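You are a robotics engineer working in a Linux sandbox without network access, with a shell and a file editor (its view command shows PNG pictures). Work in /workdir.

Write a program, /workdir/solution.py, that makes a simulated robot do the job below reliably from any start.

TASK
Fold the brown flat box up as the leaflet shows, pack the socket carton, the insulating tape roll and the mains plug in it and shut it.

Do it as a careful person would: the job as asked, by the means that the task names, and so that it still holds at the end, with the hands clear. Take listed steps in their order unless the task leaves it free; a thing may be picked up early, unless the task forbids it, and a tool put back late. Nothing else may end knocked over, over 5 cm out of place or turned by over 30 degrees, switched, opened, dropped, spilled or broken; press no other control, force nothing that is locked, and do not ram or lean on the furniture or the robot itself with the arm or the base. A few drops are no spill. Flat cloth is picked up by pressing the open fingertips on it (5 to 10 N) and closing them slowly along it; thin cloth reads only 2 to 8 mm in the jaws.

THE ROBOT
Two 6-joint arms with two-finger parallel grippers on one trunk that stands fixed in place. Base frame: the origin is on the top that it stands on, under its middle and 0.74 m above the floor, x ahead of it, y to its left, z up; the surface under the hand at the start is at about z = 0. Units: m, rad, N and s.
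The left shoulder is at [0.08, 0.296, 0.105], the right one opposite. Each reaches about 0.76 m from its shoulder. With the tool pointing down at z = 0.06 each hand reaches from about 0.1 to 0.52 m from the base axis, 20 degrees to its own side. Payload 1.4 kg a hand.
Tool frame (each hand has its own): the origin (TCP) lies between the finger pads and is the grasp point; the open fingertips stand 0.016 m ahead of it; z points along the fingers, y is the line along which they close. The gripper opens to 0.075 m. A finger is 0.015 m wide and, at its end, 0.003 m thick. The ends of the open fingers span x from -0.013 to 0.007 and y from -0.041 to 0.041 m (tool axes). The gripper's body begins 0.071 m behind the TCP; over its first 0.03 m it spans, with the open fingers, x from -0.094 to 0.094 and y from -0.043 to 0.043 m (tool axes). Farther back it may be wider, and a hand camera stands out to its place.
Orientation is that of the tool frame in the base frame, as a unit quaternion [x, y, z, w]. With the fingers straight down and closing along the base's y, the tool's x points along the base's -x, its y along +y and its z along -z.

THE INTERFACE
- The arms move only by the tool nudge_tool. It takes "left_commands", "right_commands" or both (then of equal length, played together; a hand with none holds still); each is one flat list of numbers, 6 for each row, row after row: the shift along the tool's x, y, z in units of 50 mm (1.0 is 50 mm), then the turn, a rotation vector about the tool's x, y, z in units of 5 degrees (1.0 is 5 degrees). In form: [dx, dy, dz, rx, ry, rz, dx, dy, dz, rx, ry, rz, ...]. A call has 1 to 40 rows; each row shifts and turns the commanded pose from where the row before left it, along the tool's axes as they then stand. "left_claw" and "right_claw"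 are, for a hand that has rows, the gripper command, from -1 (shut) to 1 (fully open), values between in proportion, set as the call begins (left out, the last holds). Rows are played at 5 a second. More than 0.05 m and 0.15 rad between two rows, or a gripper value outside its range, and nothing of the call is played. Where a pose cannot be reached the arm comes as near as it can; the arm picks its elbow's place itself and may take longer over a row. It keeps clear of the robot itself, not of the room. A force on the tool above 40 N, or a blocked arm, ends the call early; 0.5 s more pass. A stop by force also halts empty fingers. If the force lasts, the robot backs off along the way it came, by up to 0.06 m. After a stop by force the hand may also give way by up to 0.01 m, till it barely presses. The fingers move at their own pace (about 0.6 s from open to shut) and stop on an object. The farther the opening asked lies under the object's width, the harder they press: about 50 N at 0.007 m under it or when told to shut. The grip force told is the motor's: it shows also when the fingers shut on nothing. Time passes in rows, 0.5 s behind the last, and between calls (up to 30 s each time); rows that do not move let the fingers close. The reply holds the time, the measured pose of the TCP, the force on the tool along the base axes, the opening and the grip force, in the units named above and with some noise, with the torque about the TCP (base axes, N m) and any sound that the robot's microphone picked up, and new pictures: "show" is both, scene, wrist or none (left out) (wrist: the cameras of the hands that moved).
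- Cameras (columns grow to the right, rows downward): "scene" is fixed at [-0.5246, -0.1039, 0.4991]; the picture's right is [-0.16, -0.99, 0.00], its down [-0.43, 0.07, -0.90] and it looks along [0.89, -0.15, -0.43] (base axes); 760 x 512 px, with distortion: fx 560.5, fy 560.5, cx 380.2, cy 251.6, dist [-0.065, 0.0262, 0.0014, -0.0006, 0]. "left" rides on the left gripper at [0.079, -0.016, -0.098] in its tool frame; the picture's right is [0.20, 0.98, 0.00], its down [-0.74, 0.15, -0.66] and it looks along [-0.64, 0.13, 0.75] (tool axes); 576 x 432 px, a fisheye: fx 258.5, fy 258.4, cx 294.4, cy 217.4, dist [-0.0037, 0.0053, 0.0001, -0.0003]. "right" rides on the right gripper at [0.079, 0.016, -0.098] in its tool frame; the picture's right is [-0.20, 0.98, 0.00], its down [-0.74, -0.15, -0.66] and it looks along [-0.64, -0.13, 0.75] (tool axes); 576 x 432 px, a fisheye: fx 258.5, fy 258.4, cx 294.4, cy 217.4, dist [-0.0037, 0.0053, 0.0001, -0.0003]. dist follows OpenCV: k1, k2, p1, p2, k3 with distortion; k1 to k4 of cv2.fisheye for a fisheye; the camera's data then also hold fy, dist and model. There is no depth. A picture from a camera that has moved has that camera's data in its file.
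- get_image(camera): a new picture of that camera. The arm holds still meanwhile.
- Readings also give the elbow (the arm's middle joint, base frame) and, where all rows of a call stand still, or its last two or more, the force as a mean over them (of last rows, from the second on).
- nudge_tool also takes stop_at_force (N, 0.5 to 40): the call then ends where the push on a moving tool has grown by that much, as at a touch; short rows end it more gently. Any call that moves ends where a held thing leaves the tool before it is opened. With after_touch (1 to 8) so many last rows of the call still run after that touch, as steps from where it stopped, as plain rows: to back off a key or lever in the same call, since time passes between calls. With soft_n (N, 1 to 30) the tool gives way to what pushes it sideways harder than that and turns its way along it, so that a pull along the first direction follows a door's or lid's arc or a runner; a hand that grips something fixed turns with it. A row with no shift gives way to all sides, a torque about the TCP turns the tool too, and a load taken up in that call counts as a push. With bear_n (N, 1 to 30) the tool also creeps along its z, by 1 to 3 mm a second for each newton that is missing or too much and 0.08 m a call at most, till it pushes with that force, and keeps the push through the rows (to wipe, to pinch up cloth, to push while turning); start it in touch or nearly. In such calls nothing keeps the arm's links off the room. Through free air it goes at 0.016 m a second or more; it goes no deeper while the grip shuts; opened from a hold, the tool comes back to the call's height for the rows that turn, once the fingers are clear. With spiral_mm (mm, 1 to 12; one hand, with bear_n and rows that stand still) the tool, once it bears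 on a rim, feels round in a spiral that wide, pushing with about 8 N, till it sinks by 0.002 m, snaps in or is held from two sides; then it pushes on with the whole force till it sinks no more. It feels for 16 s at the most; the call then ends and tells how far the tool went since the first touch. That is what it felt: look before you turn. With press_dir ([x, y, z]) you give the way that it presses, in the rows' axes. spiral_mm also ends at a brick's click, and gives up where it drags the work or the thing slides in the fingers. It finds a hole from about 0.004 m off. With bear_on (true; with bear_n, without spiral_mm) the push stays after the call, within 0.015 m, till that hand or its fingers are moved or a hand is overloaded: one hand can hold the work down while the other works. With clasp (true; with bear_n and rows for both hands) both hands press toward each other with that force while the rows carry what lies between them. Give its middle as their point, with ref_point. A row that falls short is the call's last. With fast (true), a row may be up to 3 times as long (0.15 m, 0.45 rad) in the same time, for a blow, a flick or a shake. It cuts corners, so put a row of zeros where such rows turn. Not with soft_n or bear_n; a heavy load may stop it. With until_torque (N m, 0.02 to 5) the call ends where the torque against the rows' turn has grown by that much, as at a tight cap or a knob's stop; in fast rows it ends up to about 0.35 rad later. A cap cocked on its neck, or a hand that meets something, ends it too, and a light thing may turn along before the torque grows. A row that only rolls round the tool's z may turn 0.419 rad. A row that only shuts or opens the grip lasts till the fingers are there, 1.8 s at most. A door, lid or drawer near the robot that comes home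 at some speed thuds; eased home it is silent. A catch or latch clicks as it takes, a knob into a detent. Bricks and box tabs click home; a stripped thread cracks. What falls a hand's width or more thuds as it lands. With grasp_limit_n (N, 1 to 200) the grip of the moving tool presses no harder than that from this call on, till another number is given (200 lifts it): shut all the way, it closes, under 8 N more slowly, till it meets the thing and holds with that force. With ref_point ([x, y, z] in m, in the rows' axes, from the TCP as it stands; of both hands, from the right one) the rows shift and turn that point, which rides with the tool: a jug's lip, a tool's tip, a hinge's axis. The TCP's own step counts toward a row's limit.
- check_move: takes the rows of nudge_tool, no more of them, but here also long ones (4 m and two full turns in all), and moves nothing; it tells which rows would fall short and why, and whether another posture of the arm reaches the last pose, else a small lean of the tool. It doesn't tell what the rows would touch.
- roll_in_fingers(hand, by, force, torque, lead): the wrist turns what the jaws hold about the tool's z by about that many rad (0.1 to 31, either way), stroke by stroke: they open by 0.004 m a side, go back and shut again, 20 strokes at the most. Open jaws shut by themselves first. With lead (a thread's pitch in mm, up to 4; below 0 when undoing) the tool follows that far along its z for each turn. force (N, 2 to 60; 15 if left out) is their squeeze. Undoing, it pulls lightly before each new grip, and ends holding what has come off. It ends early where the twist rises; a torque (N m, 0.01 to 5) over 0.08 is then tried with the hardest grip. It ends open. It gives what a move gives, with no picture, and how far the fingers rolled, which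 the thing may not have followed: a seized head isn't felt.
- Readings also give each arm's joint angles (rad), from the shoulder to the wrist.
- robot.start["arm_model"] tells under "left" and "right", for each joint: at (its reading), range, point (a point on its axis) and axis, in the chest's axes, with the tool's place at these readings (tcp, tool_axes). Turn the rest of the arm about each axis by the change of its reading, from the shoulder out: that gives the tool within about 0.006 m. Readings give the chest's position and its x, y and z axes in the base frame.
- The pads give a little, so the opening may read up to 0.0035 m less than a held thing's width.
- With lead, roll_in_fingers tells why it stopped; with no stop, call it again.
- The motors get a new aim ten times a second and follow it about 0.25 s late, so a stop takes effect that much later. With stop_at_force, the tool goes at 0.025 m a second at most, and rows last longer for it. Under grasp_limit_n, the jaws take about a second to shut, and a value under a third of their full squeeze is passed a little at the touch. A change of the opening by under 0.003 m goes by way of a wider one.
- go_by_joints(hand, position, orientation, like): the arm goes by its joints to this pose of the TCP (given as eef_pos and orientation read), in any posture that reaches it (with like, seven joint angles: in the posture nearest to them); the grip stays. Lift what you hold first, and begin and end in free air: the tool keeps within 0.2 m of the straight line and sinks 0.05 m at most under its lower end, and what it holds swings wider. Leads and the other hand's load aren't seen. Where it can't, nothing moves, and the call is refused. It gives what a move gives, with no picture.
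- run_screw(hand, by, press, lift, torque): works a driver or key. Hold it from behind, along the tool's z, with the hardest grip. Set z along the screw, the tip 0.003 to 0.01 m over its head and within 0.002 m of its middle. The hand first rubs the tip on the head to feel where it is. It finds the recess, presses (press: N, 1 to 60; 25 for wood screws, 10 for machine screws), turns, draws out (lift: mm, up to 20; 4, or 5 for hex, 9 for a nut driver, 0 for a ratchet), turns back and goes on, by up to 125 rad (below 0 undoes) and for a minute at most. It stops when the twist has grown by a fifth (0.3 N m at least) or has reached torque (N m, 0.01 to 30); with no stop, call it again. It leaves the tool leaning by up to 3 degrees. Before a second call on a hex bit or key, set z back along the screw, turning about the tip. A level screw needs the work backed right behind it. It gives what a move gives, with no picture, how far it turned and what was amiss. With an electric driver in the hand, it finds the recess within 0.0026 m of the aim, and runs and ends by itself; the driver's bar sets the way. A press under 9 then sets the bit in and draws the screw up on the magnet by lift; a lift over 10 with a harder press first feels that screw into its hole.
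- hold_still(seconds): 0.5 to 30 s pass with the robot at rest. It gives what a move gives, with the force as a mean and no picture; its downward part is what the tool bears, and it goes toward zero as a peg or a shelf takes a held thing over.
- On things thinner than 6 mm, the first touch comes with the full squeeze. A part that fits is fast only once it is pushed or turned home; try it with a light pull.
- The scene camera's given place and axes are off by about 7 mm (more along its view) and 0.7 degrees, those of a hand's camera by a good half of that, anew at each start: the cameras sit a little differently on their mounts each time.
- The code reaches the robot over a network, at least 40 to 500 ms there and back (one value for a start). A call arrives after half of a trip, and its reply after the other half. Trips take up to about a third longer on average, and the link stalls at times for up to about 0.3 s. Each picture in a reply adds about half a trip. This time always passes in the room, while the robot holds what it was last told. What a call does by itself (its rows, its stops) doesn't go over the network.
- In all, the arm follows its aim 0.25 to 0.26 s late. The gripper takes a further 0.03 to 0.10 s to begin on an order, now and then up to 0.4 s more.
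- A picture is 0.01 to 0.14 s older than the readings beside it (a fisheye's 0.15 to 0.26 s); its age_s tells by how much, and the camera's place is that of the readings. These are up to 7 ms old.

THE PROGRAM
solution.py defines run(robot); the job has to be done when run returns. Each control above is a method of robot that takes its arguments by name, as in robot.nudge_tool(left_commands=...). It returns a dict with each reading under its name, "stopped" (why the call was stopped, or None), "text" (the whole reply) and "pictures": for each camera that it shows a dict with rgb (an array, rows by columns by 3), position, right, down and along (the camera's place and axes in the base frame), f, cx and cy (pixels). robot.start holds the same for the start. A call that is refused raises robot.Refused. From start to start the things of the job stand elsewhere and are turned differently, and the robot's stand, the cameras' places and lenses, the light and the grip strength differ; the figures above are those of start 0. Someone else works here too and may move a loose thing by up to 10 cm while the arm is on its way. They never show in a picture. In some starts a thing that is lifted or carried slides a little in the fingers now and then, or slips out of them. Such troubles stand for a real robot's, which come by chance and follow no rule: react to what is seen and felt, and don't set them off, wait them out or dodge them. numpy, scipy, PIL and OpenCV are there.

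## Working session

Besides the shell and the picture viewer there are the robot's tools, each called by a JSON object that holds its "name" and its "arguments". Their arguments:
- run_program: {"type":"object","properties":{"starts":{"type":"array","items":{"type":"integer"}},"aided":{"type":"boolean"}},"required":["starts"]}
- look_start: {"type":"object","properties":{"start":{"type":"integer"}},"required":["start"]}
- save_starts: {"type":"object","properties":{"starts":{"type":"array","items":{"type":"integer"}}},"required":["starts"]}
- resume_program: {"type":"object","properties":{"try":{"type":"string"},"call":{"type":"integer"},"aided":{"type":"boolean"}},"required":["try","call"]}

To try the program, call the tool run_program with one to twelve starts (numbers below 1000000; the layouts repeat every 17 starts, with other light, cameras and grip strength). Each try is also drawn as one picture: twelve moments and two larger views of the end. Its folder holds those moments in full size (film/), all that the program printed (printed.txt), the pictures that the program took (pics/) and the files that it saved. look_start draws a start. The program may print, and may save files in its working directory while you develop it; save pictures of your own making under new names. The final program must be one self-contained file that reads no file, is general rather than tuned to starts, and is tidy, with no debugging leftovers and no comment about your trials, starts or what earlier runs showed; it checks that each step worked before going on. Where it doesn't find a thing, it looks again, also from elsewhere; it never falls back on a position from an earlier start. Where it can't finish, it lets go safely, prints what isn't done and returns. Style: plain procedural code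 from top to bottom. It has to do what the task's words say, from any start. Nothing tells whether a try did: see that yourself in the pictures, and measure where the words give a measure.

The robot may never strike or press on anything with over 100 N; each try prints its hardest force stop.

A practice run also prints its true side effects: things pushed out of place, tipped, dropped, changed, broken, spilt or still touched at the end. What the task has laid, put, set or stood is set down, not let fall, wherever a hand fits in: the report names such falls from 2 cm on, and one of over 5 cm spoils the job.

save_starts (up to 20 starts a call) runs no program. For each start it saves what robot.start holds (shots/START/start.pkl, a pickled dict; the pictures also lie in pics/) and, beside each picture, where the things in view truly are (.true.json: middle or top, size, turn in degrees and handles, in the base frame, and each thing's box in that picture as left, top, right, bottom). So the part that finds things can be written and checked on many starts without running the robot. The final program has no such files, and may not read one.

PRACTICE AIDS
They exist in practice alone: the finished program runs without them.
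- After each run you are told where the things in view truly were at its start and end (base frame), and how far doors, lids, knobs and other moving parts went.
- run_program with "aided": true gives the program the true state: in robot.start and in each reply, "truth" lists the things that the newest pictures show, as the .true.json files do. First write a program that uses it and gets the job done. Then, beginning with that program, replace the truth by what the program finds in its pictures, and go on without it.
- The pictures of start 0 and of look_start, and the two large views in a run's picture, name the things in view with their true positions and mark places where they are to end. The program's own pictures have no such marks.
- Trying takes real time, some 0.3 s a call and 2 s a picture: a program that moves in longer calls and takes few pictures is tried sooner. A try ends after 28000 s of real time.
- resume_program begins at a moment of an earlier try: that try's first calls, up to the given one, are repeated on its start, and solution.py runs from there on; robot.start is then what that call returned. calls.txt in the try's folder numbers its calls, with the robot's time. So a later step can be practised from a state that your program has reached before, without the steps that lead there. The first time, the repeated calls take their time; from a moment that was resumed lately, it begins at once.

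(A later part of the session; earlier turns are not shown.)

```bash
cd /workdir && cat src/30_cameras.py src/50_model.py src/55_fit.py src/60_items.py
```

```text
# ---------------------------------------------------------------- the cameras

CAMERAS = ("scene", *HANDS)
CELL = 5
PLAN = np.dstack([*np.mgrid[-300:900:CELL, -800:800:CELL], np.zeros((1200 // CELL, 1600 // CELL))])


def make_view(name, picture):
    """A picture with its lens, the camera's place as told and a map of its colours."""
    told = shift(1000 * np.array(picture["position"]))
    axes = np.c_[picture["right"], picture["down"], picture["along"]]
    told[:3, :3] = Rotation.from_matrix(axes).as_matrix()
    rgb = cv2.GaussianBlur(picture["rgb"].astype(np.float32), (0, 0), 0.7)
    view = {"name": name, "rgb": rgb, "told": told, "fisheye": picture.get("model") == "fisheye",
            "focal": np.array([picture["f"], picture.get("fy", picture["f"])]),
            "centre": np.array([picture["cx"], picture["cy"]]),
            "dist": np.array(picture.get("dist", np.zeros(5)), float)}
    if name in HANDS:
        view["joints"] = inverse(name, read_pose(name))[0]
        view["told"] = inv(read_pose(name)) @ told
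    view["pose"] = camera_pose(view, state["errors"])
    return {**view, **card_maps(rgb)}


def card_maps(rgb):
    """For each pixel: 1 for card and -1 for green, and the slope of the brightness on the card."""
    card = is_card(rgb).astype(np.float32)
    light = np.log(rgb[..., 0] + 15)
    slope = np.dstack([*np.gradient(light)[::-1], cv2.dilate(card, np.ones((3, 3)))])
    return {"card": card - is_green(rgb), "slope": slope}


def camera_pose(view, errors):
    name = view["name"]
    pose = view["told"] @ from_vector(errors[name]["mount"])
    return calibrated(name, view["joints"], errors) @ pose if name in HANDS else pose


def take_view(name):
    return make_view(name, ask("get_image", camera=name)["pictures"][name])


def project(view, points):
    local = apply(inv(view["pose"]), points)
    k = view["dist"]
    if view["fisheye"]:
        angle = np.arctan2(norm(local[..., :2], axis=-1, keepdims=True), local[..., 2:])
        flat = unit(local[..., :2]) * angle * np.polyval([k[3], k[2], k[1], k[0], 1], angle**2)
    else:
        flat = local[..., :2] / np.maximum(local[..., 2:], 1)
        r2 = np.minimum(np.sum(flat**2, axis=-1, keepdims=True), 2)
        skew = np.array([k[3], k[2]])
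        flat = flat * (np.polyval([k[4], k[1], k[0], 1], r2) + 2 * (np.clip(flat, -2, 2) @ skew)[..., None]) + r2 * skew
    return flat * view["focal"] + view["centre"]


def sample(image, pixels):
    pixels = np.clip(pixels, -9, 9999).astype(np.float32)
    return cv2.remap(image, pixels[..., 0], pixels[..., 1], cv2.INTER_LINEAR)


def plan_pixels(view, height):
    """Where each cell of the table's plan, raised to this height, lies in the picture."""
    return project(view, PLAN + height * Z)


def steepness(view):
    return unit(view["pose"][:3, 3] - PLAN)[..., 2]


def cell_of(point):
    return tuple(np.round((point[:2] - PLAN[0, 0, :2]) / CELL).astype(int))


def redness(rgb):
    return (rgb[..., 0] - rgb[..., 1]) / (rgb[..., 0] + rgb[..., 1] + 10)


def blueness(rgb):
    return (rgb[..., 2] - rgb[..., 1]) / (rgb[..., 2] + rgb[..., 1] + 10)


def is_card(rgb):
    return (redness(rgb) > 0.03) & (rgb[..., 2] > 0.35 * rgb[..., 1]) & (rgb[..., 2] < 0.88 * rgb[..., 1])


def is_green(rgb):
    return (redness(rgb) < -0.08) & (rgb[..., 1] > rgb[..., 2])


def is_plain_green(rgb):
    """Smooth green, as the table has it and the tiled floor has not."""
    light = np.log(cv2.blur(rgb[..., 0], (3, 3)) + 15)
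    rough = cv2.morphologyEx(light, cv2.MORPH_GRADIENT, np.ones((3, 3))) > 0.07
    plain = is_green(rgb) & (redness(rgb) > -0.27) & (blueness(rgb) > -0.21) & ~rough
    return cv2.morphologyEx(plain.astype(np.uint8), cv2.MORPH_OPEN, np.ones((9, 9)))


# ---------------------------------------------------------------- the box as hinged panels
# Box frame: origin under the middle of the floor, x toward the right side, y toward the lid.
# A panel: its parent, a point on its hinge, the hinge's axis and its outline on the flat blank.

def strip(near, far, near_half, far_half):
    return [(-near_half, near), (near_half, near), (far_half, far), (-far_half, far)]


PANELS = {
    "floor": (None, (0, 0), X, strip(-61.5, 61.5, 91.5, 91.5)),
    "front wall": ("floor", (0, -61.5), -X, strip(-61.5, -106.5, 91.5, 91.5)),
    "wall top": ("front wall", (0, -106.5), -X, strip(-106.5, -113.5, 89.5, 89.5)),
    "inner wall": ("wall top", (0, -113.5), -X, strip(-113.5, -156, 89.5, 87)),
    "back wall": ("floor", (0, 61.5), X, strip(61.5, 106.5, 91.5, 91.5)),
    "lid": ("back wall", (0, 106.5), X, strip(106.5, 220, 87.5, 87.5)),
    "flap": ("lid", (0, 220), X, strip(220, 258, 83, 71)),
}
PLACE = ("x", "y", "yaw")
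END = {1: "right ", -1: "left "}
for end, prefix in END.items():
    for part, parent, hinge, axis, corners in (
            ("side", "floor", (91.5, 0), -end * Y, [(91.5, -58.5), (137, -58.5), (137, 58.5), (91.5, 58.5)]),
            ("front ear", prefix + "side", (0, -58.3), -X,
             [(94.5, -58.3), (94.5, -115.7), (125, -115.7), (135.5, -96), (135.5, -58.3)]),
            ("back ear", prefix + "side", (0, 58.3), X,
             [(94.5, 58.3), (135.3, 58.3), (135.1, 93), (125, 112.2), (94.5, 112.2)]),
            ("wing", "lid", (86, 0), -end * Y,
             [(86, 112.2), (100.5, 120), (113, 133), (124.4, 155), (124.4, 200.5), (86, 215.6)])):
        PANELS[prefix + part] = (parent, (end * hinge[0], hinge[1]), axis, [(end * x, y) for x, y in corners])


def panel_poses(angles):
    """For each panel, what takes its points from the flat blank to the box folded by these angles."""
    poses = {None: np.eye(4)}
    for name, (parent, hinge, axis, _) in PANELS.items():
        poses[name] = poses[parent] @ turn(axis, angles.get(name, 0), (*hinge, 1.5))
    return poses


def box_place():
    return np.array([state["box"][key] for key in PLACE])


def box_frame():
    return on_table(*box_place())


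def at_box(hand, point, along, camera_side, opening=0, finger=-Z, force=(0, 0, 0)):
    """A pose given in the box frame. With open jaws, the point is the tip of the finger on the named side."""
    pose = aim(point, along, camera_side)
    pose = box_frame() @ pose @ shift(-np.sign(pose[:3, 1] @ finger) * opening / 2 * Y)
    CHECK(hand, pose, opening)
    return pressing(hand, pose, box_frame()[:3, :3] @ force)


def card_mesh():
    """The panels as arrays: their rings for drawing, their bounding lines, and points along their edges."""
    rings, bounds, edges = [], [], []
    for index, (_, _, _, corners) in enumerate(PANELS.values()):
        corners = np.c_[cv2.convexHull(np.float32(corners))[:, 0], np.full(len(corners), 1.5)]
        ahead = np.roll(corners, -1, axis=0)
        ring = np.concatenate([np.linspace(a, b, 2 + int(norm(b - a) / 25))[:-1] for a, b in zip(corners, ahead)])
        rings.append([np.pad(ring, ((0, 28 - len(ring)), (0, 0)), "edge") + z * Z for z in (-1.5, 0, 1.5)])
        outward = np.cross(unit(ahead - corners), Z)
        bounds.append(np.resize(np.c_[outward[:, :2], -np.sum(outward * corners, axis=1)], (6, 3)))
        points, directions = edge_points(corners, 6)
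        edges.append(np.c_[np.full(len(points), index), points, directions])
    edges = np.concatenate(edges)
    return np.array(rings), np.array(bounds), edges[:, 0].astype(int), edges[:, 1:4], edges[:, 4:]


RINGS, BOUNDS, EDGE_PANEL, EDGE_POINT, EDGE_DIRECTION = card_mesh()


def cover_score(view, poses):
    """How much card colour the panels cover in the picture, less the green that they cover."""
    rings = RINGS @ poses[:, None, :3, :3].swapaxes(2, 3) + poses[:, None, None, :3, 3]
    mask = np.zeros(view["card"].shape, np.uint8)
    for ring in np.round(8 * project(view, rings)).astype(np.int32).reshape(-1, RINGS.shape[2], 2):
        cv2.fillPoly(mask, [ring], 1, shift=3)
    return cv2.mean(view["card"], mask)[0] * cv2.countNonZero(mask)


def edge_score(view, poses):
    """How well the panels' visible edges lie on steps of brightness."""
    eye, back = view["pose"][:3, 3], inv(poses)
    rotations = poses[EDGE_PANEL, :3, :3]
    points = (rotations @ EDGE_POINT[..., None])[..., 0] + poses[EDGE_PANEL, :3, 3]
    directions = (rotations @ EDGE_DIRECTION[..., None])[..., 0]
    near = (back[:, :3, :3] @ eye + back[:, :3, 3])[:, None]
    far = (points + 4 * unit(eye - points)) @ back[:, :3, :3].swapaxes(1, 2) + back[:, None, :3, 3]
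    part = (near[..., 2:] - 1.5) / (near[..., 2:] - far[..., 2:] + 1e-9)
    crossing = (near + part * (far - near))[..., :2] @ BOUNDS[..., :2].swapaxes(1, 2) + BOUNDS[:, None, :, 2]
    seen = ~np.any((crossing.max(axis=2) < 0) & (part[..., 0] > 0) & (part[..., 0] < 1), axis=0)
    faces = points[seen] + np.array([-1.5, 1.5])[:, None, None] * rotations[seen, :, 2]
    pixels = project(view, faces)
    along = unit(project(view, faces + directions[seen]) - pixels)
    slope = sample(view["slope"], pixels)
    across = np.abs(slope[..., 0] * along[..., 1] - slope[..., 1] * along[..., 0])
    lengthwise = np.abs(np.sum(slope[..., :2] * along, axis=-1))
    return np.sum(slope[..., 2] * (across / (across + lengthwise + 0.03) - 0.25))


def box_score(views, box):
    frame = on_table(box["x"], box["y"], box["yaw"])
    poses = frame @ np.array(list(panel_poses(box).values())[1:])
    score = 0
    for view in views:
        pixel_size = norm(view["pose"][:3, 3] - frame[:3, 3]) / view["focal"][0]
        score += cover_score(view, poses) * pixel_size + edge_score(view, poses) * 8 / max(pixel_size, 1)
    return score


def variants(box, name, change, spans):
    """The box with one value changed; also with the next panel keeping its direction, if that is being fitted too."""
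    changed = {**box, name: box[name] + change}
    followers = [child for child in spans if child in PANELS and PANELS[child][0] == name and
                 PANELS[child][2] @ PANELS[name][2]]
    boxes = [changed] + [{**changed, child: box[child] - change} for child in followers]
    return [box for box in boxes if all(-5 < box[key] < 125 for key in spans if key in PANELS)]


def fit_box(views, box, spans):
    """Fit the box's place and the named folds to the pictures; spans tells how far each may be off."""
    best = box_score(views, box)
    for share, count in ((1, 8), (0.5, 6), (0.15, 3), (0.05, 2)):
        for name, span in spans.items():
            reach = max(span * share, 0.6 if name in PLACE else 2)
            steps = count if name in PLACE else max(count // 2, int(reach / 3.5))
            for trial in [v for change in np.linspace(-reach, reach, 2 * steps) for v in variants(box, name, change, spans)]:
                score = box_score(views, trial)
                if score > best + 0.3 * abs(trial[name] - box[name]):
                    best, box = score, trial
    return dict(box)


def see_box(folds=None, cameras=CAMERAS):
    """Bring the box's place and the named folds up to date from new pictures; search widely if it has moved."""
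    views = [take_view(camera) for camera in cameras]
    before = state["box"]
    box = fit_box(views, before, {**(folds or {}), "x": 10, "y": 10, "yaw": 4})
    if any(abs(box[key] - before[key]) > limit for key, limit in zip(PLACE, (9, 9, 3.5))):
        shapes = [apply(pose, ring) for pose, ring in zip(list(panel_poses(before).values())[1:], RINGS[:, 1])]
        place, _ = find_footprint(views, shapes, before["yaw"] + np.arange(-60, 61, 4))
        guesses = [{**before, **dict(zip(PLACE, guess))} for guess in (place, [box[key] for key in PLACE])]
        guesses = [fit_box(views, guess, {"x": 30, "y": 30, "yaw": 12}) for guess in guesses]
        box = max(guesses, key=lambda guess: box_score(views, guess))
        box = fit_box(views, box, {**(folds or {}), "x": 10, "y": 10, "yaw": 4})
    state["box"] = box
    FIT(folds or ())


def look_pose(hand, y=0):
    """High over the box, with the hand camera looking down on the point that lies so far toward the lid."""
    outward = (apply(box_frame(), y * Y) - SHOULDER[hand]) * (1, 1, 0)
    point = SHOULDER[hand] + unit(outward) * np.clip(norm(outward) - 130, 240, 400)
    return at_height(aim(point, leaning(outward, 25), -outward), 150)


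def look(folds=None, hands=HANDS, y=0):
    travel({hand: [look_pose(hand, y)] * 3 for hand in hands}, dict.fromkeys(hands, 0))
    see_box(folds)


# ---------------------------------------------------------------- seeing the three things

def rounded(length, width, radius, heights, x=0, y=0):
    """The corners of an upright prism whose outline is an oblong with round corners."""
    return np.array([(x + np.sign(cos(a)) * (length / 2 - radius) + radius * cos(a),
                      y + np.sign(sin(a)) * (width / 2 - radius) + radius * sin(a), z)
                     for a in range(5, 360, 10) for z in heights])


CARTON, TAPE, PLUG = "socket carton", "tape roll", "mains plug"
SOLIDS = {
    CARTON: [rounded(56, 34, 1, (0, 26))],
    TAPE: [rounded(57, 57, 28.5, (0, 17))],
    PLUG: [rounded(32, 36, 6, (1, 19))] + [rounded(19, 4.5, 1, (8, 12), 25, y) for y in (-9.5, 9.5)],
}
HOLES = {TAPE: [rounded(41, 41, 20.5, (17,))]}


def has_colour(name, rgb):
    red, blue = redness(rgb), blueness(rgb)
    if name == CARTON:
        return (blue > 0.09) & (red < -0.1)
    if name == PLUG:
        return (blue < -0.34) & (red > -0.04) & (red < -0.35 * blue)
    return (red < -0.27) & (blue < -0.14) & (blue > 0.95 * red)


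def mean_in_ring(plan, inner, outer):
    reach = outer // CELL
    distance = CELL * np.hypot(*np.mgrid[-reach:reach + 1, -reach:reach + 1])
    ring = ((distance >= inner) & (distance <= outer)).astype(np.float32)
    return cv2.filter2D(plan.astype(np.float32), -1, ring / ring.sum())


def spot_item(name, view):
    """How much each cell of the plan looks like this thing lying on the table or on card."""
    pixels = plan_pixels(view, SOLIDS[name][0][:, 2].max() - 2)
    colour = sample(has_colour(name, view["rgb"]).astype(np.float32), pixels)
    ground = sample(is_plain_green(view["rgb"]) | (view["card"] > 0), pixels)
    if name == TAPE:
        likeness = mean_in_ring(colour, 20, 28) - mean_in_ring(colour, 0, 14)
    else:
        likeness = mean_in_ring(colour, 0, 17) if name == PLUG else 2 * mean_in_ring(colour, 0, 28)
    likeness -= 2 * mean_in_ring(colour, 50, 70)
    return likeness * np.minimum(2.5 * mean_in_ring(ground, 45, 65), 1) * (steepness(view) > 0.33)


def fit_item(name, view, near):
    """The x, y and yaw at which the thing's outline best covers its colours."""
    rgb = view["rgb"]
    own = has_colour(name, rgb)
    if name == CARTON:
        own |= (blueness(rgb) > -0.06) & (rgb[..., 1] > 110) | (blueness(rgb) > 0.02) & (redness(rgb) < -0.06)
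    evidence = np.where(own, 1, -np.abs(view["card"]) / 2).astype(np.float32)

    def score(place):
        mask = np.zeros(own.shape, np.uint8)
        for value, parts in ((1, SOLIDS[name]), (0, HOLES.get(name, []))):
            for part in parts:
                pixels = np.round(8 * project(view, apply(on_table(*place), part))).astype(np.int32)
                cv2.fillConvexPoly(mask, cv2.convexHull(pixels), value, shift=3)
        return cv2.mean(evidence, mask)[0] * cv2.countNonZero(mask)

    def climb(place):
        best = score(place)
        for step in (8, 4, 2, 1, 0.5):
            for change in np.tile(np.r_[np.eye(3), -np.eye(3)] * [step, step, 2 * step], (2, 1)):
                while score(place + change) > best:
                    place = place + change
                    best = score(place)
        return place

    yaws = {CARTON: range(0, 180, 45), TAPE: [0], PLUG: range(0, 360, 30)}[name]
    return max((climb(np.r_[near[:2], yaw]) for yaw in yaws), key=score)


def bare_table(views):
    """The cells of the plan that some picture shows as bare table; the room's walls are brighter."""
    between_arms = (np.abs(PLAN[..., 0] - 200) < 150) & (np.abs(PLAN[..., 1]) < 320)
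    table = np.zeros(PLAN.shape[:2], bool)
    for view in views:
        pixels = plan_pixels(view, 0)
        plain, light = sample(is_plain_green(view["rgb"]), pixels) > 0, sample(view["rgb"], pixels)[..., 1]
        if np.any(plain & between_arms):
            table |= plain & (light < 1.2 * np.median(light[plain & between_arms]))
    return table
```

```bash
cd /workdir && cat src/65_carry.py src/75_lid.py src/80_pack.py src/85_job.py
```

```text
# ---------------------------------------------------------------- carrying the three things

GRIPS = {CARTON: [(0, 34), (180, 34), (90, 56), (270, 56)], PLUG: [(0, 36), (180, 36)],
         TAPE: [(angle, 57) for angle in range(0, 360, 20)]}
LEANS = (0, 12, -12, 24, -24, 34, 44)
HOVER = 70


def see_item(name, views):
    """Note where the pictures show a thing; tell whether they do."""
    likeness = np.array([spot_item(name, view) for view in views])
    total = cv2.blur(np.sum(np.clip(likeness - 0.2, 0, 0.4), axis=0), (3, 3))
    row, column = np.unravel_index(total.argmax(), total.shape)
    if total.max() < 0.06:
        DEBUG("  unseen", name, round(likeness.max(), 2))
        return False
    state["items"][name] = fit_item(name, views[likeness[:, row, column].argmax()], PLAN[row, column])
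    ITEM(name, likeness[:, row, column].max())
    return True


def find_item(name, views=None):
    rest(*HANDS)
    if not see_item(name, views or [take_view(camera) for camera in CAMERAS]) and not see_item(name, look_around()):
        raise GiveUp(f"the {name} is not to be seen")


def grip_pose(name, point, side, lean):
    """The hand round a thing that stands at this point, with the hand camera toward the heading side."""
    toward = np.array([cos(side), sin(side), 0])
    along, middle = leaning(-toward, lean), SOLIDS[name][0][:, 2].mean()
    return aim(point + middle * Z + along * (middle - 4 - 7 * sin(abs(lean))) / cos(lean), along, toward)


def clears_rim(pose):
    """Whether the fingers' edges stay inside the rim of the box."""
    tips, roots = apply(inv(box_frame()) @ pose, [[[7, 0, 0], [-6, 0, 0]], [[7, 0, -52], [-50, 0, -52]]])
    at_rim = tips + (roots - tips) * (47 - tips[:, 2:]) / (roots - tips)[:, 2:]
    return np.all(np.abs(at_rim[:, :2]) < (82, 45))


def plan_carry(name, goals):
    """For the first goal (x, y, z, yaw) that can be served: the hand, its two poses and the width gripped."""
    x, y, yaw = state["items"][name]
    for *point, goal_yaw in goals:
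        plans = []
        for hand, lean, (angle, width) in product(HANDS, LEANS, GRIPS[name]):
            pick = grip_pose(name, np.array([x, y, 0]), yaw + angle, lean)
            for flip in (0, 180):
                put = grip_pose(name, np.array(point), goal_yaw + flip + angle * (name != TAPE), lean)
                fits = point[2] == 0 or clears_rim(put)
                if fits and all(reachable(hand, shift(z * Z) @ pose) for pose in (pick, put) for z in (0, HOVER)):
                    rolls = sum(abs(inverse(hand, pose)[0][5]) for pose in (pick, put))
                    cost = abs(lean) + width + 6 * rolls + norm(pick[:3, 3] - SHOULDER[hand]) / 20
                    plans.append((cost, hand, pick, put, width))
        if plans:
            return min(plans, key=lambda plan: plan[0])[1:]
    raise GiveUp(f"no hand can carry the {name}")


def carry(name, goals, clearance=36):
    """One try at setting a thing down at a goal. Afterwards its place is known anew."""
    hand, pick, put, width = plan_carry(name, goals)
    rest(*HANDS)
    travel({hand: [shift(HOVER * Z) @ pick] * 4}, {hand: OPEN})
    if not see_item(name, [take_view(hand)]):
        return find_item(name)
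    looker, looked_from = hand, pick
    hand, pick, put, width = plan_carry(name, goals)
    change = to_vector(inv(looked_from) @ pick)
    if hand != looker or norm(change[:3]) > 25 or norm(change[3:]) > 35:
        return None
    DEBUG("carry", name, hand, pick[:3, 3], pick[:3, 2], put[:3, 3], width)
    move({hand: [shift(35 * Z) @ pick, pick]}, 80, {hand: min(width + 30, OPEN)})
    held = set_jaws(hand, 0)
    DEBUG("  held", held)
    if 15 < held < 62:
        near = swung(hand, pick, put, max(1 - 160 / norm(put[:3, 3] - pick[:3, 3]), 0))
        way = [at_height(pose, pick[2, 3] + z) for pose, z in ((pick, 36), (near, 36), (near, clearance), (put, clearance))]
        if move({hand: way}, 130, between=swung):
            catch_up({hand: way[-1]})
            move({hand: [at_height(goal_pose(hand), put[2, 3] + z) for z in (8, -2, -2)]}, 60)
            ANG("put", hand)
        elif read_opening(hand) > 15:
            travel({hand: [at_height(pick, true_pose(hand)[2, 3])]})
            move({hand: [pick]}, 60)
    set_jaws(hand, min(held + 9, OPEN))
    rise(hand, height=HOVER + 5)
    set_jaws(hand, OPEN)
    if not see_item(name, [take_view(hand)]):
        find_item(name)
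    return rest(hand)


# ---------------------------------------------------------------- making room

FLAT_PLACE = np.array([250.0, 0, 90])
PARKING = [(x, side * y, 0, side * 140) for y in (338, 430, 530) for x in (220, 310) for side in (1, -1)]
HANDOVER = [(x, y, 0, 0) for y in (0, 60, -60, 120, -120) for x in (220, 300)]


def change_of_place(start, goal):
    return np.r_[goal[:2] - start[:2], wrap(goal[2] - start[2])]


def gap_to_blank(point, parts):
    """How far a point keeps from the blank at these parts of its way to the work place."""
    frames = [on_table(*box_place() + part * change_of_place(box_place(), FLAT_PLACE)) for part in parts]
    outlines = [np.float32(apply(frame, OUTLINE)[:, :2]) for frame in frames]
    return -max(cv2.pointPolygonTest(outline, (float(point[0]), float(point[1])), True) for outline in outlines)


def in_the_way(point, margin):
    return abs(point[1]) < 285 + margin or gap_to_blank(point, np.linspace(0, 1, 20)) < margin


def free_spots(name, spots, margin):
    """Those of the spots that are bare table, this far from the box, and clear of the three things."""
    bare = mean_in_ring(state["table"], 0, 18) > 0.95
    return [spot for spot in spots if bare[cell_of(spot)] and gap_to_blank(spot, [0]) > margin and
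            all(norm(spot[:2] - place[:2]) > (40 if other == name else 82) for other, place in state["items"].items())]


def make_room():
    """Set aside the things that lie where the box will be folded, or on its way there."""
    for _ in range(14):
        names = [name for name, place in state["items"].items() if in_the_way(place, 40)]
        if not names:
            return
        name = max(names, key=lambda name: abs(state["items"][name][1]))
        carry(name, free_spots(name, [spot for spot in PARKING if not in_the_way(spot, 50)] + HANDOVER, 45))
    raise GiveUp("the things could not be set aside")


def drag_path(hand, frames):
    """Poses of a fingertip that rides on the blank through these frames, on the hand's own side of it."""
    for ahead, lean, camera_side in product((0, 50, 100), (25, 38, 12, 0), (-X, SIGN[hand] * Y - X)):
        spot = frames[3][:3, :3].T @ [ahead, 80 * SIGN[hand], 4]
        path = [aim(apply(frame, spot), leaning(-SIGN[hand] * Y, lean), camera_side) for frame in frames]
        if all(reachable(hand, pose) for pose in path):
            return path
    raise GiveUp("the hands do not reach the flat box")


def drag_blank(place):
    """One stroke that slides the blank toward the work place. It is overlong, since fingertips creep on card."""
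    change = 1.25 * change_of_place(place, FLAT_PLACE)
    change /= max(1, abs(change[2]) / 55, norm(change[:2]) / 220)
    frames = [on_table(*place + part * change) for part in np.linspace(0, 1, 7)]
    paths, strokes = {hand: drag_path(hand, frames) for hand in HANDS}, {}
    for hand, path in paths.items():
        strokes[hand] = [shift(3 * Z) @ path[0], pressing(hand, path[0], -9 * Z)]
        strokes[hand] += [pressing(hand, b, 7 * unit((b - a)[:3, 3]) - 9 * Z) for a, b in zip(path, path[1:])]
    travel({hand: [shift(45 * Z) @ paths[hand][0]] for hand in HANDS}, dict.fromkeys(HANDS, 0))
    move(strokes, 70)
    DEBUG("drag", change)
    rise(*HANDS)


def bring_blank():
    place = box_place()
    for _ in range(12):
        if np.all(np.abs(change_of_place(place, FLAT_PLACE)) < (11, 16, 5)):
            return
        drag_blank(place)
        place, _ = look_for_blank()
    raise GiveUp("the flat box could not be slid between the arms")



# ---------------------------------------------------------------- the back wall, the wings and the flap
# The right hand holds the box by its front wall while the left hand works on the lid.

WALL_GRIP = aim([-20, -58, 14], leaning(X, 30), -X)
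LID_PLACE = (305, -170, -3)
WING_BENDS = [(45, 50), (45, 100), (45, 158), (38, 110), (35, 85)]
FLAP_BENDS = [(28, 45), (14, 90), (6, 121), (10, 100), (14, 72)]
# A tab of the lid: the box's place, the pinch on the flat blank, the angles of back wall and tab, the least result.
TABS = {
    "right wing": ((300, -140, 28), aim([113, 183, 1.5], [-sin(25), -cos(25), 0], -X), WING_BENDS, 74),
    "left wing": (LID_PLACE, aim([-113, 183, 1.5], [sin(18), -cos(18), 0], X), WING_BENDS, 74),
    "flap": (LID_PLACE, aim([30, 238, 1.5], [sin(48), -cos(48), 0], -X), FLAP_BENDS, 55),
}


def leave_box():
    move({"right": [true_pose("right")]})
    set_jaws("right", 26)
    rise("right", height=75)


def take_box(place):
    """Pinch the front wall, unless the right hand holds it already, and slide the box to a place."""
    for attempt in range(4):
        if holds_wall():
            slide_box("right", WALL_GRIP, place)
            ANG("slid", "right")
            return move({"right": [pressing("right", at_height(goal_pose("right"), WALL_GRIP[2, 3]), -6 * Z)]})
        if attempt:
            leave_box()
            look()
        travel({"right": [box_frame() @ shift(60 * Z) @ WALL_GRIP], "left": [look_pose("left", 110)]}, {"right": 34})
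        move({"right": [box_frame() @ WALL_GRIP]})
        set_jaws("right", 0)
        ANG("grip", "right")
    raise GiveUp("the box could not be taken by its front wall")


def at_back(angle, out, above, push=0):
    """The left fingertips under the lid, so far out from the back wall's crease."""
    panel = panel_poses({"back wall": angle})["back wall"]
    return at_box("left", apply(panel, [-10, 61.5 + out, above]), leaning(-Y, 55), -X, force=push * panel[:3, 2])


def raise_lid(attempt):
    """Tip the box a little so that a finger gets under the lid, and swing lid and back wall upright."""
    take_box(LID_PLACE)
    level = goal_pose("right")
    travel({"left": [at_back(0, 228, 90)]}, {"left": 0})
    move({"right": [box_frame() @ turn(X, 8 + 3 * attempt, (0, -63, 0)) @ WALL_GRIP]}, 60)
    move({"left": [at_back(0, 222, 5), at_back(0, 182, 5)]})
    ANG("under", *HANDS)
    move({"right": [level], "left": [at_back(8, 180, 0)]}, 40)
    move({"left": [at_back(angle, 178, -2, 1) for angle in (20, 40, 60, 80, 97)]})
    ANG("top", "left")
    move({"left": [at_back(angle, 178, -4) for angle in (80, 60, 35)] + [at_back(30, 228, 0), at_back(42, 228, 0)]})
    state["box"]["back wall"] = 35
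    look({"back wall": 40, "lid": 6}, ["left"], 110)
    return state["box"]["back wall"] > 24


def at_tab(name, wall, angle, back=0):
    panel = panel_poses({"back wall": wall, "lid": state["box"]["lid"], name: angle})[name]
    return box_frame() @ panel @ TABS[name][1] @ shift(-back * Z)


def fold_tab(name, attempt):
    """Pinch a wing or the flap, roll it round its crease and hold it there a while."""
    place, _, bends, least = TABS[name]
    take_box(place)
    now = state["box"]["back wall"], state["box"][name]
    travel({"left": [shift(55 * Z) @ at_tab(name, *now, 60), at_tab(name, *now, 50)]}, {"left": 36})
    move({"left": [at_tab(name, *now)]})
    if set_jaws("left", 0) > 0.9:
        ANG("pinch", "left")
        move({"left": [at_tab(name, *bend) for bend in bends[:3] if bend[1] > now[1]]}, 60)
        ANG("top", "left")
        wait(30)
        move({"left": [at_tab(name, *bend) for bend in bends[3:]]}, 60)
        now = state["box"]["back wall"], state["box"][name] = bends[-1]
    set_jaws("left", 24)
    move({"left": [at_tab(name, *now, 55)]})
    ANG("off", "left")
    look({"back wall": 15, name: 90, "lid": 5}, ["left"], 110)
    return state["box"][name] > least


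# ---------------------------------------------------------------- packing

PACK_PLACE = (295, -10, 90)
BERTHS = {PLUG: (-6, 0, 90), CARTON: (-53, 0, 90), TAPE: (50, 0, 0)}


def present_box(attempt):
    """Turn the box so that both hands reach into it over its sides."""
    take_box(PACK_PLACE)
    leave_box()
    look()
    return box_is_at(PACK_PLACE)


def is_packed(name):
    return np.all(np.abs(apply(inv(box_frame()), [*state["items"][name][:2], 0])[:2]) < (80, 45))


def pack(attempt):
    """Lay each thing that is still outside on the box's floor; then see whether all three are in."""
    for name, berth in BERTHS.items():
        for _ in range(4):
            if not is_packed(name):
                pose = box_frame() @ on_table(*berth)
                spots = sorted(free_spots(name, PARKING, 45), key=lambda spot: abs(spot[1]))
                carry(name, [(*pose[:2, 3], 3, heading(pose[:3, 0]))] + spots, 53)
    look()
    views = [take_view(hand) for hand in HANDS]
    for name in BERTHS:
        if not see_item(name, views):
            find_item(name)
    return all(map(is_packed, BERTHS))


# ---------------------------------------------------------------- shutting

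SHUT_PLACE = (305, -110, 22)


def at_lid(wall, lid, out, above, lean=55, opening=0, push=0):
    """A left fingertip at the lid's outside, so far out from its crease."""
    panel = panel_poses({"back wall": wall, "lid": lid})["lid"]
    point = apply(panel, [25, 106.5 + out, above])
    return at_box("left", point, leaning(-Y, lean), -X, opening, -Y, push * panel[:3, 2])


def at_corner(lid, push=0, brace=0):
    """The open left hand astride the lid's crease: one finger on the lid, the other behind the back wall."""
    lean = np.interp(lid, [50, 56, 68, 90], [53, 47, 36.5, 17])
    return at_box("left", [25, 66, 26], leaning(-Y, lean), -X, OPEN, Y, push * leaning(-Y, 90 - lid) - brace * Y)


def at_wall_top(z, down=0, brace=0, y=-54):
    return at_box("right", [-35, y, z], leaning(Y, 28), Y, force=(0, brace, -down))


def at_flap(lid, flap, before, push=0):
    """The right fingertips before the flap's outside."""
    panel = panel_poses({"back wall": 90, "lid": lid, "flap": flap})["flap"]
    return at_box("right", apply(panel, [15, 248, -before]), leaning(Y, 55) + 0.45 * X, -X, force=push * panel[:3, 2])


def swing_lid():
    """With the box held down by its front wall, bring the lid over till its wings enter the box."""
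    rest_wall, rest_lid = state["box"]["back wall"], state["box"]["lid"]
    stages = [(30, 0, 98, 55, 0, 1, 1), (60, 3, 85, 55, 0, 1, 3), (70, 3, 75, 55, OPEN, 1, 3), (88, 10, 62, 55, OPEN, 4, 6),
              (90, 25, 60, 52, OPEN, 5, 5), (90, 40, 60, 50, OPEN, 5, 3), (90, 54, 59, 48, OPEN, 5, 1)]
    way_in = [at_lid(0, 0, 160, 150), at_lid(0, 0, 160, 50), at_lid(0, 0, 140, 8), at_lid(0, 0, 100, 8)]
    if rest_lid > 22:
        stages = [(wall, min(rest_lid, 54), 60, 52, OPEN, push, 3) for wall, push in ((rest_wall, 0), (80, 2), (90, 3))]
        way_in = [shift(z * Z) @ at_lid(*stages[0][:3], -25, 52, OPEN) for z in (70, 0)]
    travel({"right": [at_wall_top(78)], "left": way_in[:1]}, {"right": 0, "left": stages[0][4]})
    move({"right": [at_wall_top(52), at_wall_top(50, 5), at_wall_top(50, 20)]}, 60)
    move({"left": way_in[1:]})
    ANG("under", *HANDS)
    for wall, lid, out, lean, opening, push, brace in stages:
        move({"left": [at_lid(wall, lid, out, -1, lean, opening, push)], "right": [at_wall_top(50, 20, brace)]},
             60, {"left": opening})
        ANG(str((wall, lid)), *HANDS)
    move({"right": [at_wall_top(52), at_wall_top(62, y=-114)]}, 60)
    travel({"right": [at_box("right", [-10, -105, 55], -Z, -X)]})


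def tuck_flap(attempt):
    """Bend the flap in and lower the lid a little; tell whether the flap then hangs behind the front wall."""
    move({"left": [at_corner(53, 5 - min(attempt, 1) * 3)], "right": [at_flap(60, 100, 50)]}, 60)
    state["box"].update({"back wall": 90, "lid": 53})
    see_box({"lid": 25, "flap": 40})
    start = state["box"]["lid"]
    move({"right": [at_flap(start, state["box"]["flap"], before) for before in (15, 2)]}, 60)
    ANG("touch", *HANDS)
    for lid, flap, down, push in ((start + 2, 90, 3, 3), (60, 102, 3, 6), (66, 105, 5, 6), (73, 104, 6, 6)):
        move({"left": [at_corner(lid, down, 0.7 * push)], "right": [at_flap(lid, flap, 2, push)]}, 40)
        ANG(str((round(lid), flap)), *HANDS)
    move({"left": [at_corner(75, 6, 4), at_corner(75, 6), at_corner(73, 5)],
          "right": [at_flap(73, 102, 2, 5), at_flap(72, 98, 2), at_flap(68, 100, 45)]}, 60)
    ANG("off", "left")
    state["box"].update(lid=78, flap=85)
    see_box({"lid": 15, "flap": 30})
    return state["box"]["lid"] + state["box"]["flap"] > 164


def shut(attempt):
    """Swing the lid over, tuck its flap in, and hold it down a while so that its creases set."""
    travel({"left": [at_height(rest_pose("left"), 140)]})
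    take_box(SHUT_PLACE)
    leave_box()
    swing_lid()
    if any(map(tuck_flap, range(4))):
        move({"left": [at_corner(92, 12)]}, 40)
        ANG("down", "left")
        wait(25)
        move({"left": [at_corner(90)]}, 40)
        state["box"].update(lid=88, flap=90)
    move({"left": [shift(box_frame()[:3, :3] @ [0, 40, 80]) @ true_pose("left")]}, 40)
    rise("right", height=110)
    rest("right")
    wait(10)
    look({"back wall": 50, "lid": 50, "flap": 50})
    return state["box"]["back wall"] + state["box"]["lid"] > 172




# ---------------------------------------------------------------- the job

def prepare(attempt):
    """Calibrate on the flat box, clear the space between the arms and slide the box there."""
    views = survey()
    for name in SOLIDS:
        find_item(name, views)
    state["table"] = bare_table(views)
    make_room()
    bring_blank()
    state["table"] |= bare_table(survey())
    return box_is_at(FLAT_PLACE)


STEPS = [
    ("laying the flat box between the arms", prepare),
    ("folding the right side", fold_side, 1),
    ("folding the left side", fold_side, -1),
    ("folding the ears", fold_ears),
    ("turning the box", turn_box),
    ("creasing the front wall", crease_front),
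    ("locking the front wall", lock_front),
    ("raising the back wall", raise_lid),
    *((f"folding the {name}", fold_tab, name) for name in TABS),
    ("turning the box for packing", present_box),
    ("packing the three things", pack),
    ("shutting the box", shut),
]


def begin(robot):
    state.update(robot=robot, reply=robot.start, adrift=set(HANDS), errors=unpack_errors(np.zeros(42)),
                 clicks=0, sightings=[], places=[], items={}, box=dict.fromkeys(PANELS, 0.0))
    state["command"] = {hand: read_pose(hand) for hand in HANDS}


def let_go():
    """Take all push off, open the fingers and bring each hand back to rest."""
    for hand in HANDS:
        with suppress(state["robot"].Refused):
            move({hand: [true_pose(hand)]})
            set_jaws(hand, min(read_opening(hand) + 18, OPEN))
            rise(hand, height=130)
    for hand in HANDS:
        with suppress(state["robot"].Refused):
            rest(hand)


def do_step(step, arguments):
    """Try a step until its own check passes."""
    for attempt in range(5):
        try:
            if step(*arguments, attempt):
                return True
        except (GiveUp, state["robot"].Refused) as trouble:
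            print("Trouble:", trouble)
            let_go()
    return False


def run(robot):
    begin(robot)
    for index, (_, step, *arguments) in enumerate(STEPS):
        if not do_step(step, arguments):
            let_go()
            print("Not done:", "; ".join(text for text, *_ in STEPS[index:]))
            return
    rest(*HANDS)
    print("The box is folded, packed and shut.")
```

```bash
cd /workdir && cat dev/dbg.py dev/e4.py; cat dev/pv.py; sed -n '/the front wall/,$p' dev/src_old/70_tray_062.py
```

```text
import pickle, builtins, time, traceback
np.set_printoptions(precision=1, suppress=True, linewidth=200)
SHORT = {"left side": "Ls", "right side": "Rs", "left front ear": "Lf", "right front ear": "Rf", "left back ear": "Lb", "right back ear": "Rb",
         "front wall": "fw", "wall top": "wt", "inner wall": "iw", "back wall": "bw", "lid": "lid", "left wing": "Lw", "right wing": "Rw", "flap": "fl"}
TNAME = {n: "brown flat box " + {"left wing": "left lid wing", "right wing": "right lid wing", "flap": "lid flap"}.get(n, n) for n in SHORT}
TNAME.update({CARTON: CARTON, TAPE: "insulating tape roll", PLUG: PLUG})
TRUTH = {}
CALLS = [0]
def DEBUG(*a):
    with open("log.txt", "a") as f:
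        builtins.print(*a, file=f)

class Spy:
    def __init__(self, robot):
        self.r = robot; self.start = robot.start; self.Refused = robot.Refused
        self.note(robot.start)
    def note(self, r):
        for t in r.get("truth", []):
            old = TRUTH.get(t["name"])
            if old and not t["name"].startswith("brown flat box ") and "centre" in t and norm(np.subtract(t["centre"], old["centre"])) > 0.02:
                DEBUG("   ~", CALLS[0], t["name"], old["centre"], "->", t["centre"], t.get("tilt") or "")
            TRUTH[t["name"]] = dict(t, call=CALLS[0])
    def __getattr__(self, name):
        def call(**kw):
            CALLS[0] += 1
            r = getattr(self.r, name)(**kw)
            self.note(r)
            odd = [(k, v) for k, v in r.items() if not k.startswith(("left_", "right_", "chest", "time", "text", "pictures", "truth", "left joints", "right joints", "stops so")) and v]
            if odd: DEBUG("   !", CALLS[0], str(odd)[:260])
            return r
        return call

def light(v): return {k: x for k, x in v.items() if not (isinstance(x, np.ndarray) and x.size > 100)}
_make_view = make_view
def make_view(name, picture):
    v = _make_view(name, picture)
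    with open("views.pkl", "ab") as f:
        pickle.dump(dict(light(v), call=CALLS[0], truth=dict(TRUTH), box=dict(state.get("box", {})), gauge=state.get("gauge", np.eye(4))), f)
    return v

def TRUE_PLACE(name="brown flat box"):
    if name not in TRUTH: return np.zeros(3)
    b = TRUTH[name]
    F = state.get("gauge", np.eye(4)) @ on_table(1000 * b["centre"][0], 1000 * b["centre"][1], b.get("yaw", 0))
    return np.r_[F[:2, 3], heading(F[:3, 0])]
_survey = survey
def survey():
    views = _survey()
    if TRUTH:
        state["gauge"] = np.eye(4); DEBUG("gauge", change_of_place(TRUE_PLACE(), box_place()))
        state["gauge"] = box_frame() @ inv(on_table(*TRUE_PLACE()))
    return views
def ITEM(name, score):
    DEBUG("  item", CALLS[0], name, state["items"][name], "%.2f" % score, *(["err", change_of_place(TRUE_PLACE(TNAME[name]), state["items"][name])] if TRUTH else []))
def NOW(n):
    return TRUTH[TNAME[n]]["now"] if TNAME[n] in TRUTH else 0
def ANG(tag="", *hands):
    s = ""
    for h in hands:
        B = box_frame()
        s += " %s[%.0f %.0f %.1f] F[%.0f %.0f %.0f] o%.1f" % (h[0], *(inv(B) @ true_pose(h))[:3, 3], *(B[:3, :3].T @ state["reply"][h + "_ft_force"]), read_opening(h))
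    last = state.setdefault("last", {})
    new = [n for n in SHORT if abs(NOW(n) - last.get(n, 0)) > 1.5]
    off = change_of_place(box_place(), TRUE_PLACE()) if TRUTH else np.zeros(3)
    tilt = TRUTH.get("brown flat box", {}).get("tilt")
    DEBUG(CALLS[0], tag + s, "|", " ".join("%s=%.0f%s" % (SHORT[n], NOW(n), "" if TRUTH[TNAME[n]]["call"] == CALLS[0] else "?") for n in new), "off %s" % off.round() if np.abs(off).max() > 2.5 else "", "tilt %s" % tilt if tilt else "")
    for n in new: last[n] = NOW(n)
def FIT(names):
    DEBUG(CALLS[0], "fit", box_place(), *(["err", change_of_place(TRUE_PLACE(), box_place())] if TRUTH else []), " ".join("%s=%.0f" % (SHORT[n], state["box"][n]) + ("(%.0f)" % NOW(n) if TRUTH else "") for n in names if n in SHORT))
def MARK(name):
    st = {k: v for k, v in state.items() if k not in ("robot", "reply")}
    st["sightings"] = [(light(s[0]), *s[1:]) for s in st["sightings"]]
    with open("m%d.pkl" % CALLS[0], "wb") as f:
        pickle.dump((st, TRUTH, CALLS[0]), f)
    DEBUG("MARK", name, CALLS[0], "t", state["reply"].get("time"))
def RESUME(robot):
    import base64
    st, tr, n = pickle.loads(base64.b64decode(BLOB))
    TRUTH.update(tr); CALLS[0] = n
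    state.update(st); state["robot"] = Spy(robot); state["reply"] = robot.start; state["last"] = {}
    if "left_eef_pos" not in robot.start: wait(0.5)
def SNAP(*names):
    return [take_view(n) for n in names or CAMERAS]

from scipy.spatial import ConvexHull
def pieces(hand, o):
    out = []
    for s in (1, -1):
        L = [(0, -6, 2.9), (-25, -25, 6), (-52, -50, 16), (-75, -60, 24)]
        for a, b in zip(L, L[1:]):
            out.append([(x, s * (o / 2 + y), z) for z, x0, t in (a, b) for x in (x0, 7) for y in (0, t)])
    out.append([(x, y, z) for x in (-95, 7) for y in (-43, 43) for z in (-72, -105)])
    out.append([(-44 + 30 * cos(a), 30 * sin(a), z) for a in range(0, 360, 45) for z in (-105, -215)])
    out.append([(84 + x, -16 * SIGN[hand] + y, -120 + z) for x in (-14, 14) for y in (-14, 14) for z in (-14, 14)])
    return [np.array(p, float) for p in out]
def cloud(ps):
    return np.concatenate([(p[:, None] * t + p[None] * (1 - t)).reshape(-1, 3) for p in ps for t in (0.25, 0.5)])
def CHECK(hand, pose, opening=0):
    if not reachable(hand, pose): DEBUG("   ?", hand, (inv(box_frame()) @ pose)[:3, 3].round(), "unreachable", " ".join("%.2f" % q for q in inverse(hand, pose)[0]))


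def print(*a):
    DEBUG("PRINT", *a); builtins.print(*a)
_begin, _run, _do_step = begin, run, do_step
def begin(robot):
    RESUME(robot) if "BLOB" in globals() else _begin(Spy(robot))
def do_step(step, arguments):
    index = [s[1:] for s in STEPS].index((step, *arguments))
    if index < state.get("step", 0) or index > globals().get("LAST", 99): return True
    state["step"] = index
    def logged(*a):
        MARK(step.__name__ + str(a))
        if a[-1] >= globals().get("TRIES", 9): raise EOFError
        return step(*a)
    return _do_step(logged, arguments)
def run(robot):
    try:
        _run(robot)
        MARK("end")
    except EOFError: pass
    except Exception:
        DEBUG(traceback.format_exc()[-700:])
LAST=6;TRIES=1
exec(open('/workdir/dev/lib.py').read())
run=rundir(sys.argv[1]); n=int(sys.argv[2]) if len(sys.argv)>2 else 3
fs=sorted(glob.glob(run+'/pics/*.png'),key=lambda p:int(os.path.basename(p).split('_')[0]))
if len(sys.argv)>3: fs=[f for f in fs if any(k in os.path.basename(f) for k in sys.argv[3].split(','))]
fs=fs[-n:]; print([os.path.basename(f) for f in fs])
sheet([np.array(Image.open(f).convert('RGB')) for f in fs],min(n,3 if n<10 else 4),w=500 if n<10 else 400)
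# ---------------------------------------------------------------- the front wall
# From here on the front wall faces the right arm and the lid the left arm.

FRONT = ("front wall", "wall top", "inner wall")


def at_front(angles, out, above, lean, force=(0, 0, 0), push=0, opening=34, finger=-Y):
    """A right fingertip at the inner wall, so far out from its crease and above its underside."""
    panel = panel_poses(dict(zip(FRONT, angles)))["inner wall"]
    return at_box("right", apply(panel, [0, -113.5 - out, above]), leaning(Y, lean), -X, opening, finger,
                  force + push * panel[:3, 2])


def at_floor(y, z, force=0, lean=42):
    return at_box("left", [-12, y, z], leaning(-Y, lean), -X, force=-force * Z)


def hold_floor():
    move({"left": [at_floor(25, 25), at_floor(32, 6), at_floor(32, 4, 22)]})


def raise_front(push):
    """Lift the flat inner wall's edge by friction; then get under it and crease the front wall."""
    flat = (0, 0, 0)
    travel({"right": [at_front(flat, 55, 50, 68)], "left": [at_floor(-82, 75)]}, {"right": 34, "left": 0})
    move({"right": [at_front(flat, 53, 6, 68)], "left": [at_floor(-82, 6), at_floor(-82, 4, push + 7)]}, 60)
    move({"right": [at_front(flat, 49, 2.7, 68, (0, 0, -2.5)), at_front(flat, 42.5, 2.7, 68, (0, 2, -2)),
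                    at_front(flat, 42.5, 2.7, 68, (0, push - 1, -2))]}, 40)
    ANG("push", "right")
    move({"right": [at_front((0, 5, 5), 42.5, 2, 68, (0, push, 2)), at_front((0, 16, 12), 42.5, 2, 70, (0, push, 2.5)),
                    at_front((0, 40, 15), 42.5, 2, 74, (0, 12, 0))]}, 60)
    ANG("lift", "right")
    move({"right": [at_front((0, 20, 5), 42.5, 2, 68), at_front((0, 12, 0), 55, 2, 68), at_front(flat, 52, 5, 68)]}, 60)
    rise("left", height=20)
    hold_floor()
    move({"right": [at_front(flat, 14, 3, 68, (0, 2, 0))] + [
        at_front(angles, 14, -1, 67, push=force) for angles, force in
        (((8, 15, 8), 5), ((25, 15, 8), 6), ((45, 20, 12), 4), ((68, 20, 12), 4))]}, 60)
    ANG("68", "right")
    move({"right": [at_front((angle, 15, 8), 14, -3, 65) for angle in (45, 20)] + [at_front(flat, 75, 15, 50)]}, 80)
    ANG("rel", "right")


def crease_top():
    """With a left fingertip keeping the front wall low, bend the inner wall over, so that it later clears the ears."""
    move({"left": [at_floor(-60, 25, lean=50), at_floor(-80, 14, lean=50)],
          "right": [at_front((18, 12, 4), 30, -8, 55, opening=0)]}, jaws={"right": 0})
    for bend, lean, push in (((25, 8), 55, 2), ((45, 13), 55, 3), ((65, 18), 50, 4), ((84, 25), 40, 5)):
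        move({"left": [at_floor(-80, 13, 7, 50)], "right": [at_front((26, *bend), 30, -2, lean, push=push, opening=0)]}, 60)
        ANG(str(bend), *HANDS)
    wait(6)
    move({"right": [at_front((24, *bend), 30, -5, 45, opening=0) for bend in ((65, 18), (45, 12), (25, 8))],
          "left": [at_floor(-80, 14, lean=50)] * 2 + [at_floor(-60, 25, lean=50)]}, 60)
    ANG("creased", *HANDS)


def at_wall(out, opening, down=0, angle=90, lean=0, inward=0):
    """The right hand astride the front wall, its outer fingertip at the wall's outside so far from the crease."""
    point = apply(panel_poses({"front wall": angle})["front wall"], [0, -60 - out, 0])
    return at_box("right", point, leaning(Y, lean), -X, max(opening, 10), -Y, (0, inward, -down))


def holds_wall():
    return 6 < read_opening("right") < 11


def roll_front():
    """Carry the front wall up between the fingers, wedge the inner wall down over the ears and squeeze it home."""
    move({"right": [at_wall(80, 38, 0, 10, 60)] * 3}, 80, {"right": 38})
    move({"right": [at_wall(50, 38, 0, 25, 62)] + [at_wall(41, 38, 1, angle, 98 - angle, 2) for angle in (38, 55)]}, 60)
    ANG("55", "right")
    move({"right": [at_wall(41, 38, 3, 70, 28, 3)]}, 60)
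    ANG("70", "right")
    move({"right": [at_wall(39, 38, 5, 86, 14, 4)]}, 60)
    ANG("86", "right")
    move({"right": [at_wall(34, 35, 9, 82, 10, 0), at_wall(26, 35, 9, 83, 3, 0)]}, 40, {"right": 35})
    ANG("83", "right")
    if true_pose("right")[2, 3] > 42:
        return False
    for opening, force in ((35, 10), (34, 16), (30, 16), (22, 8), (34, 18)):
        if true_pose("right")[2, 3] > 12:
            move({"right": [at_wall(10, opening, force)] * 3}, 40, {"right": opening})
            ANG("down", "right")
    for opening in (26, 18, 0, 0):
        move({"right": [at_wall(7, opening)] * 4}, 40, {"right": opening})
        ANG("roll", "right")
    if not holds_wall() or true_pose("right")[2, 3] > 13:
        return False
    move({"right": [at_wall(6, 0, 12), at_wall(6, 0)]}, 40)
    set_jaws("right", 12)
    set_jaws("right", 24)
    ANG("open", "right")
    rise("right", height=62)
    return set_jaws("right", 0) < 1


def press_tabs():
    """Press on the inner edge of the wall's top till both tabs have clicked into the floor."""
    travel({"left": [at_floor(30, 100), at_floor(110, 100)]})
    for x, y in ((0, -53), (40, -50), (-40, -50), (0, -56)):
        above = at_box("right", [x, y, 62], -Z, -Y)
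        move({"right": [above]})
        catch_up({"right": above})
        top = at_height(goal_pose("right"), 49)
        move({"right": [pressing("right", top, force) for force in ((0, 0, 0), (0, 1, -6))]}, 40)
        if true_pose("right")[2, 3] > 42:
            move({"right": [pressing("right", top, (0, 3, -force)) for force in (15, 24, 24)]}, 40)
        ANG("press", "right")
        rise("right", height=62)
        if state["clicks"] >= 2:
            return


def fold_front(attempt):
    box = state["box"]
    state["clicks"] = 0
    if box["front wall"] < 12:
        raise_front(15 + 2 * min(attempt, 2))
    else:
        travel({"right": [at_box("right", [0, -200, z], leaning(Y, 40), -X) for z in (130, 62)], "left": [at_floor(25, 100)]})
    MARK("raised")
    if box["wall top"] + box["inner wall"] < 35:
        move({"left": [at_floor(25, 25)]})
        crease_top()
    hold_floor()
    MARK("creased")
    if box["front wall"] > 78 or roll_front():
        press_tabs()
    locked = state["clicks"] >= 2
    move({"right": [true_pose("right")] * 4}, jaws={"right": 0 if locked else 60})
    rise("right", height=105)
    rise("left", height=100)
    box.update(zip(FRONT, (90, 84, 95) if locked else (50, 45, 25)))
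    look(None if locked else dict.fromkeys(FRONT, 60))
    return locked
```

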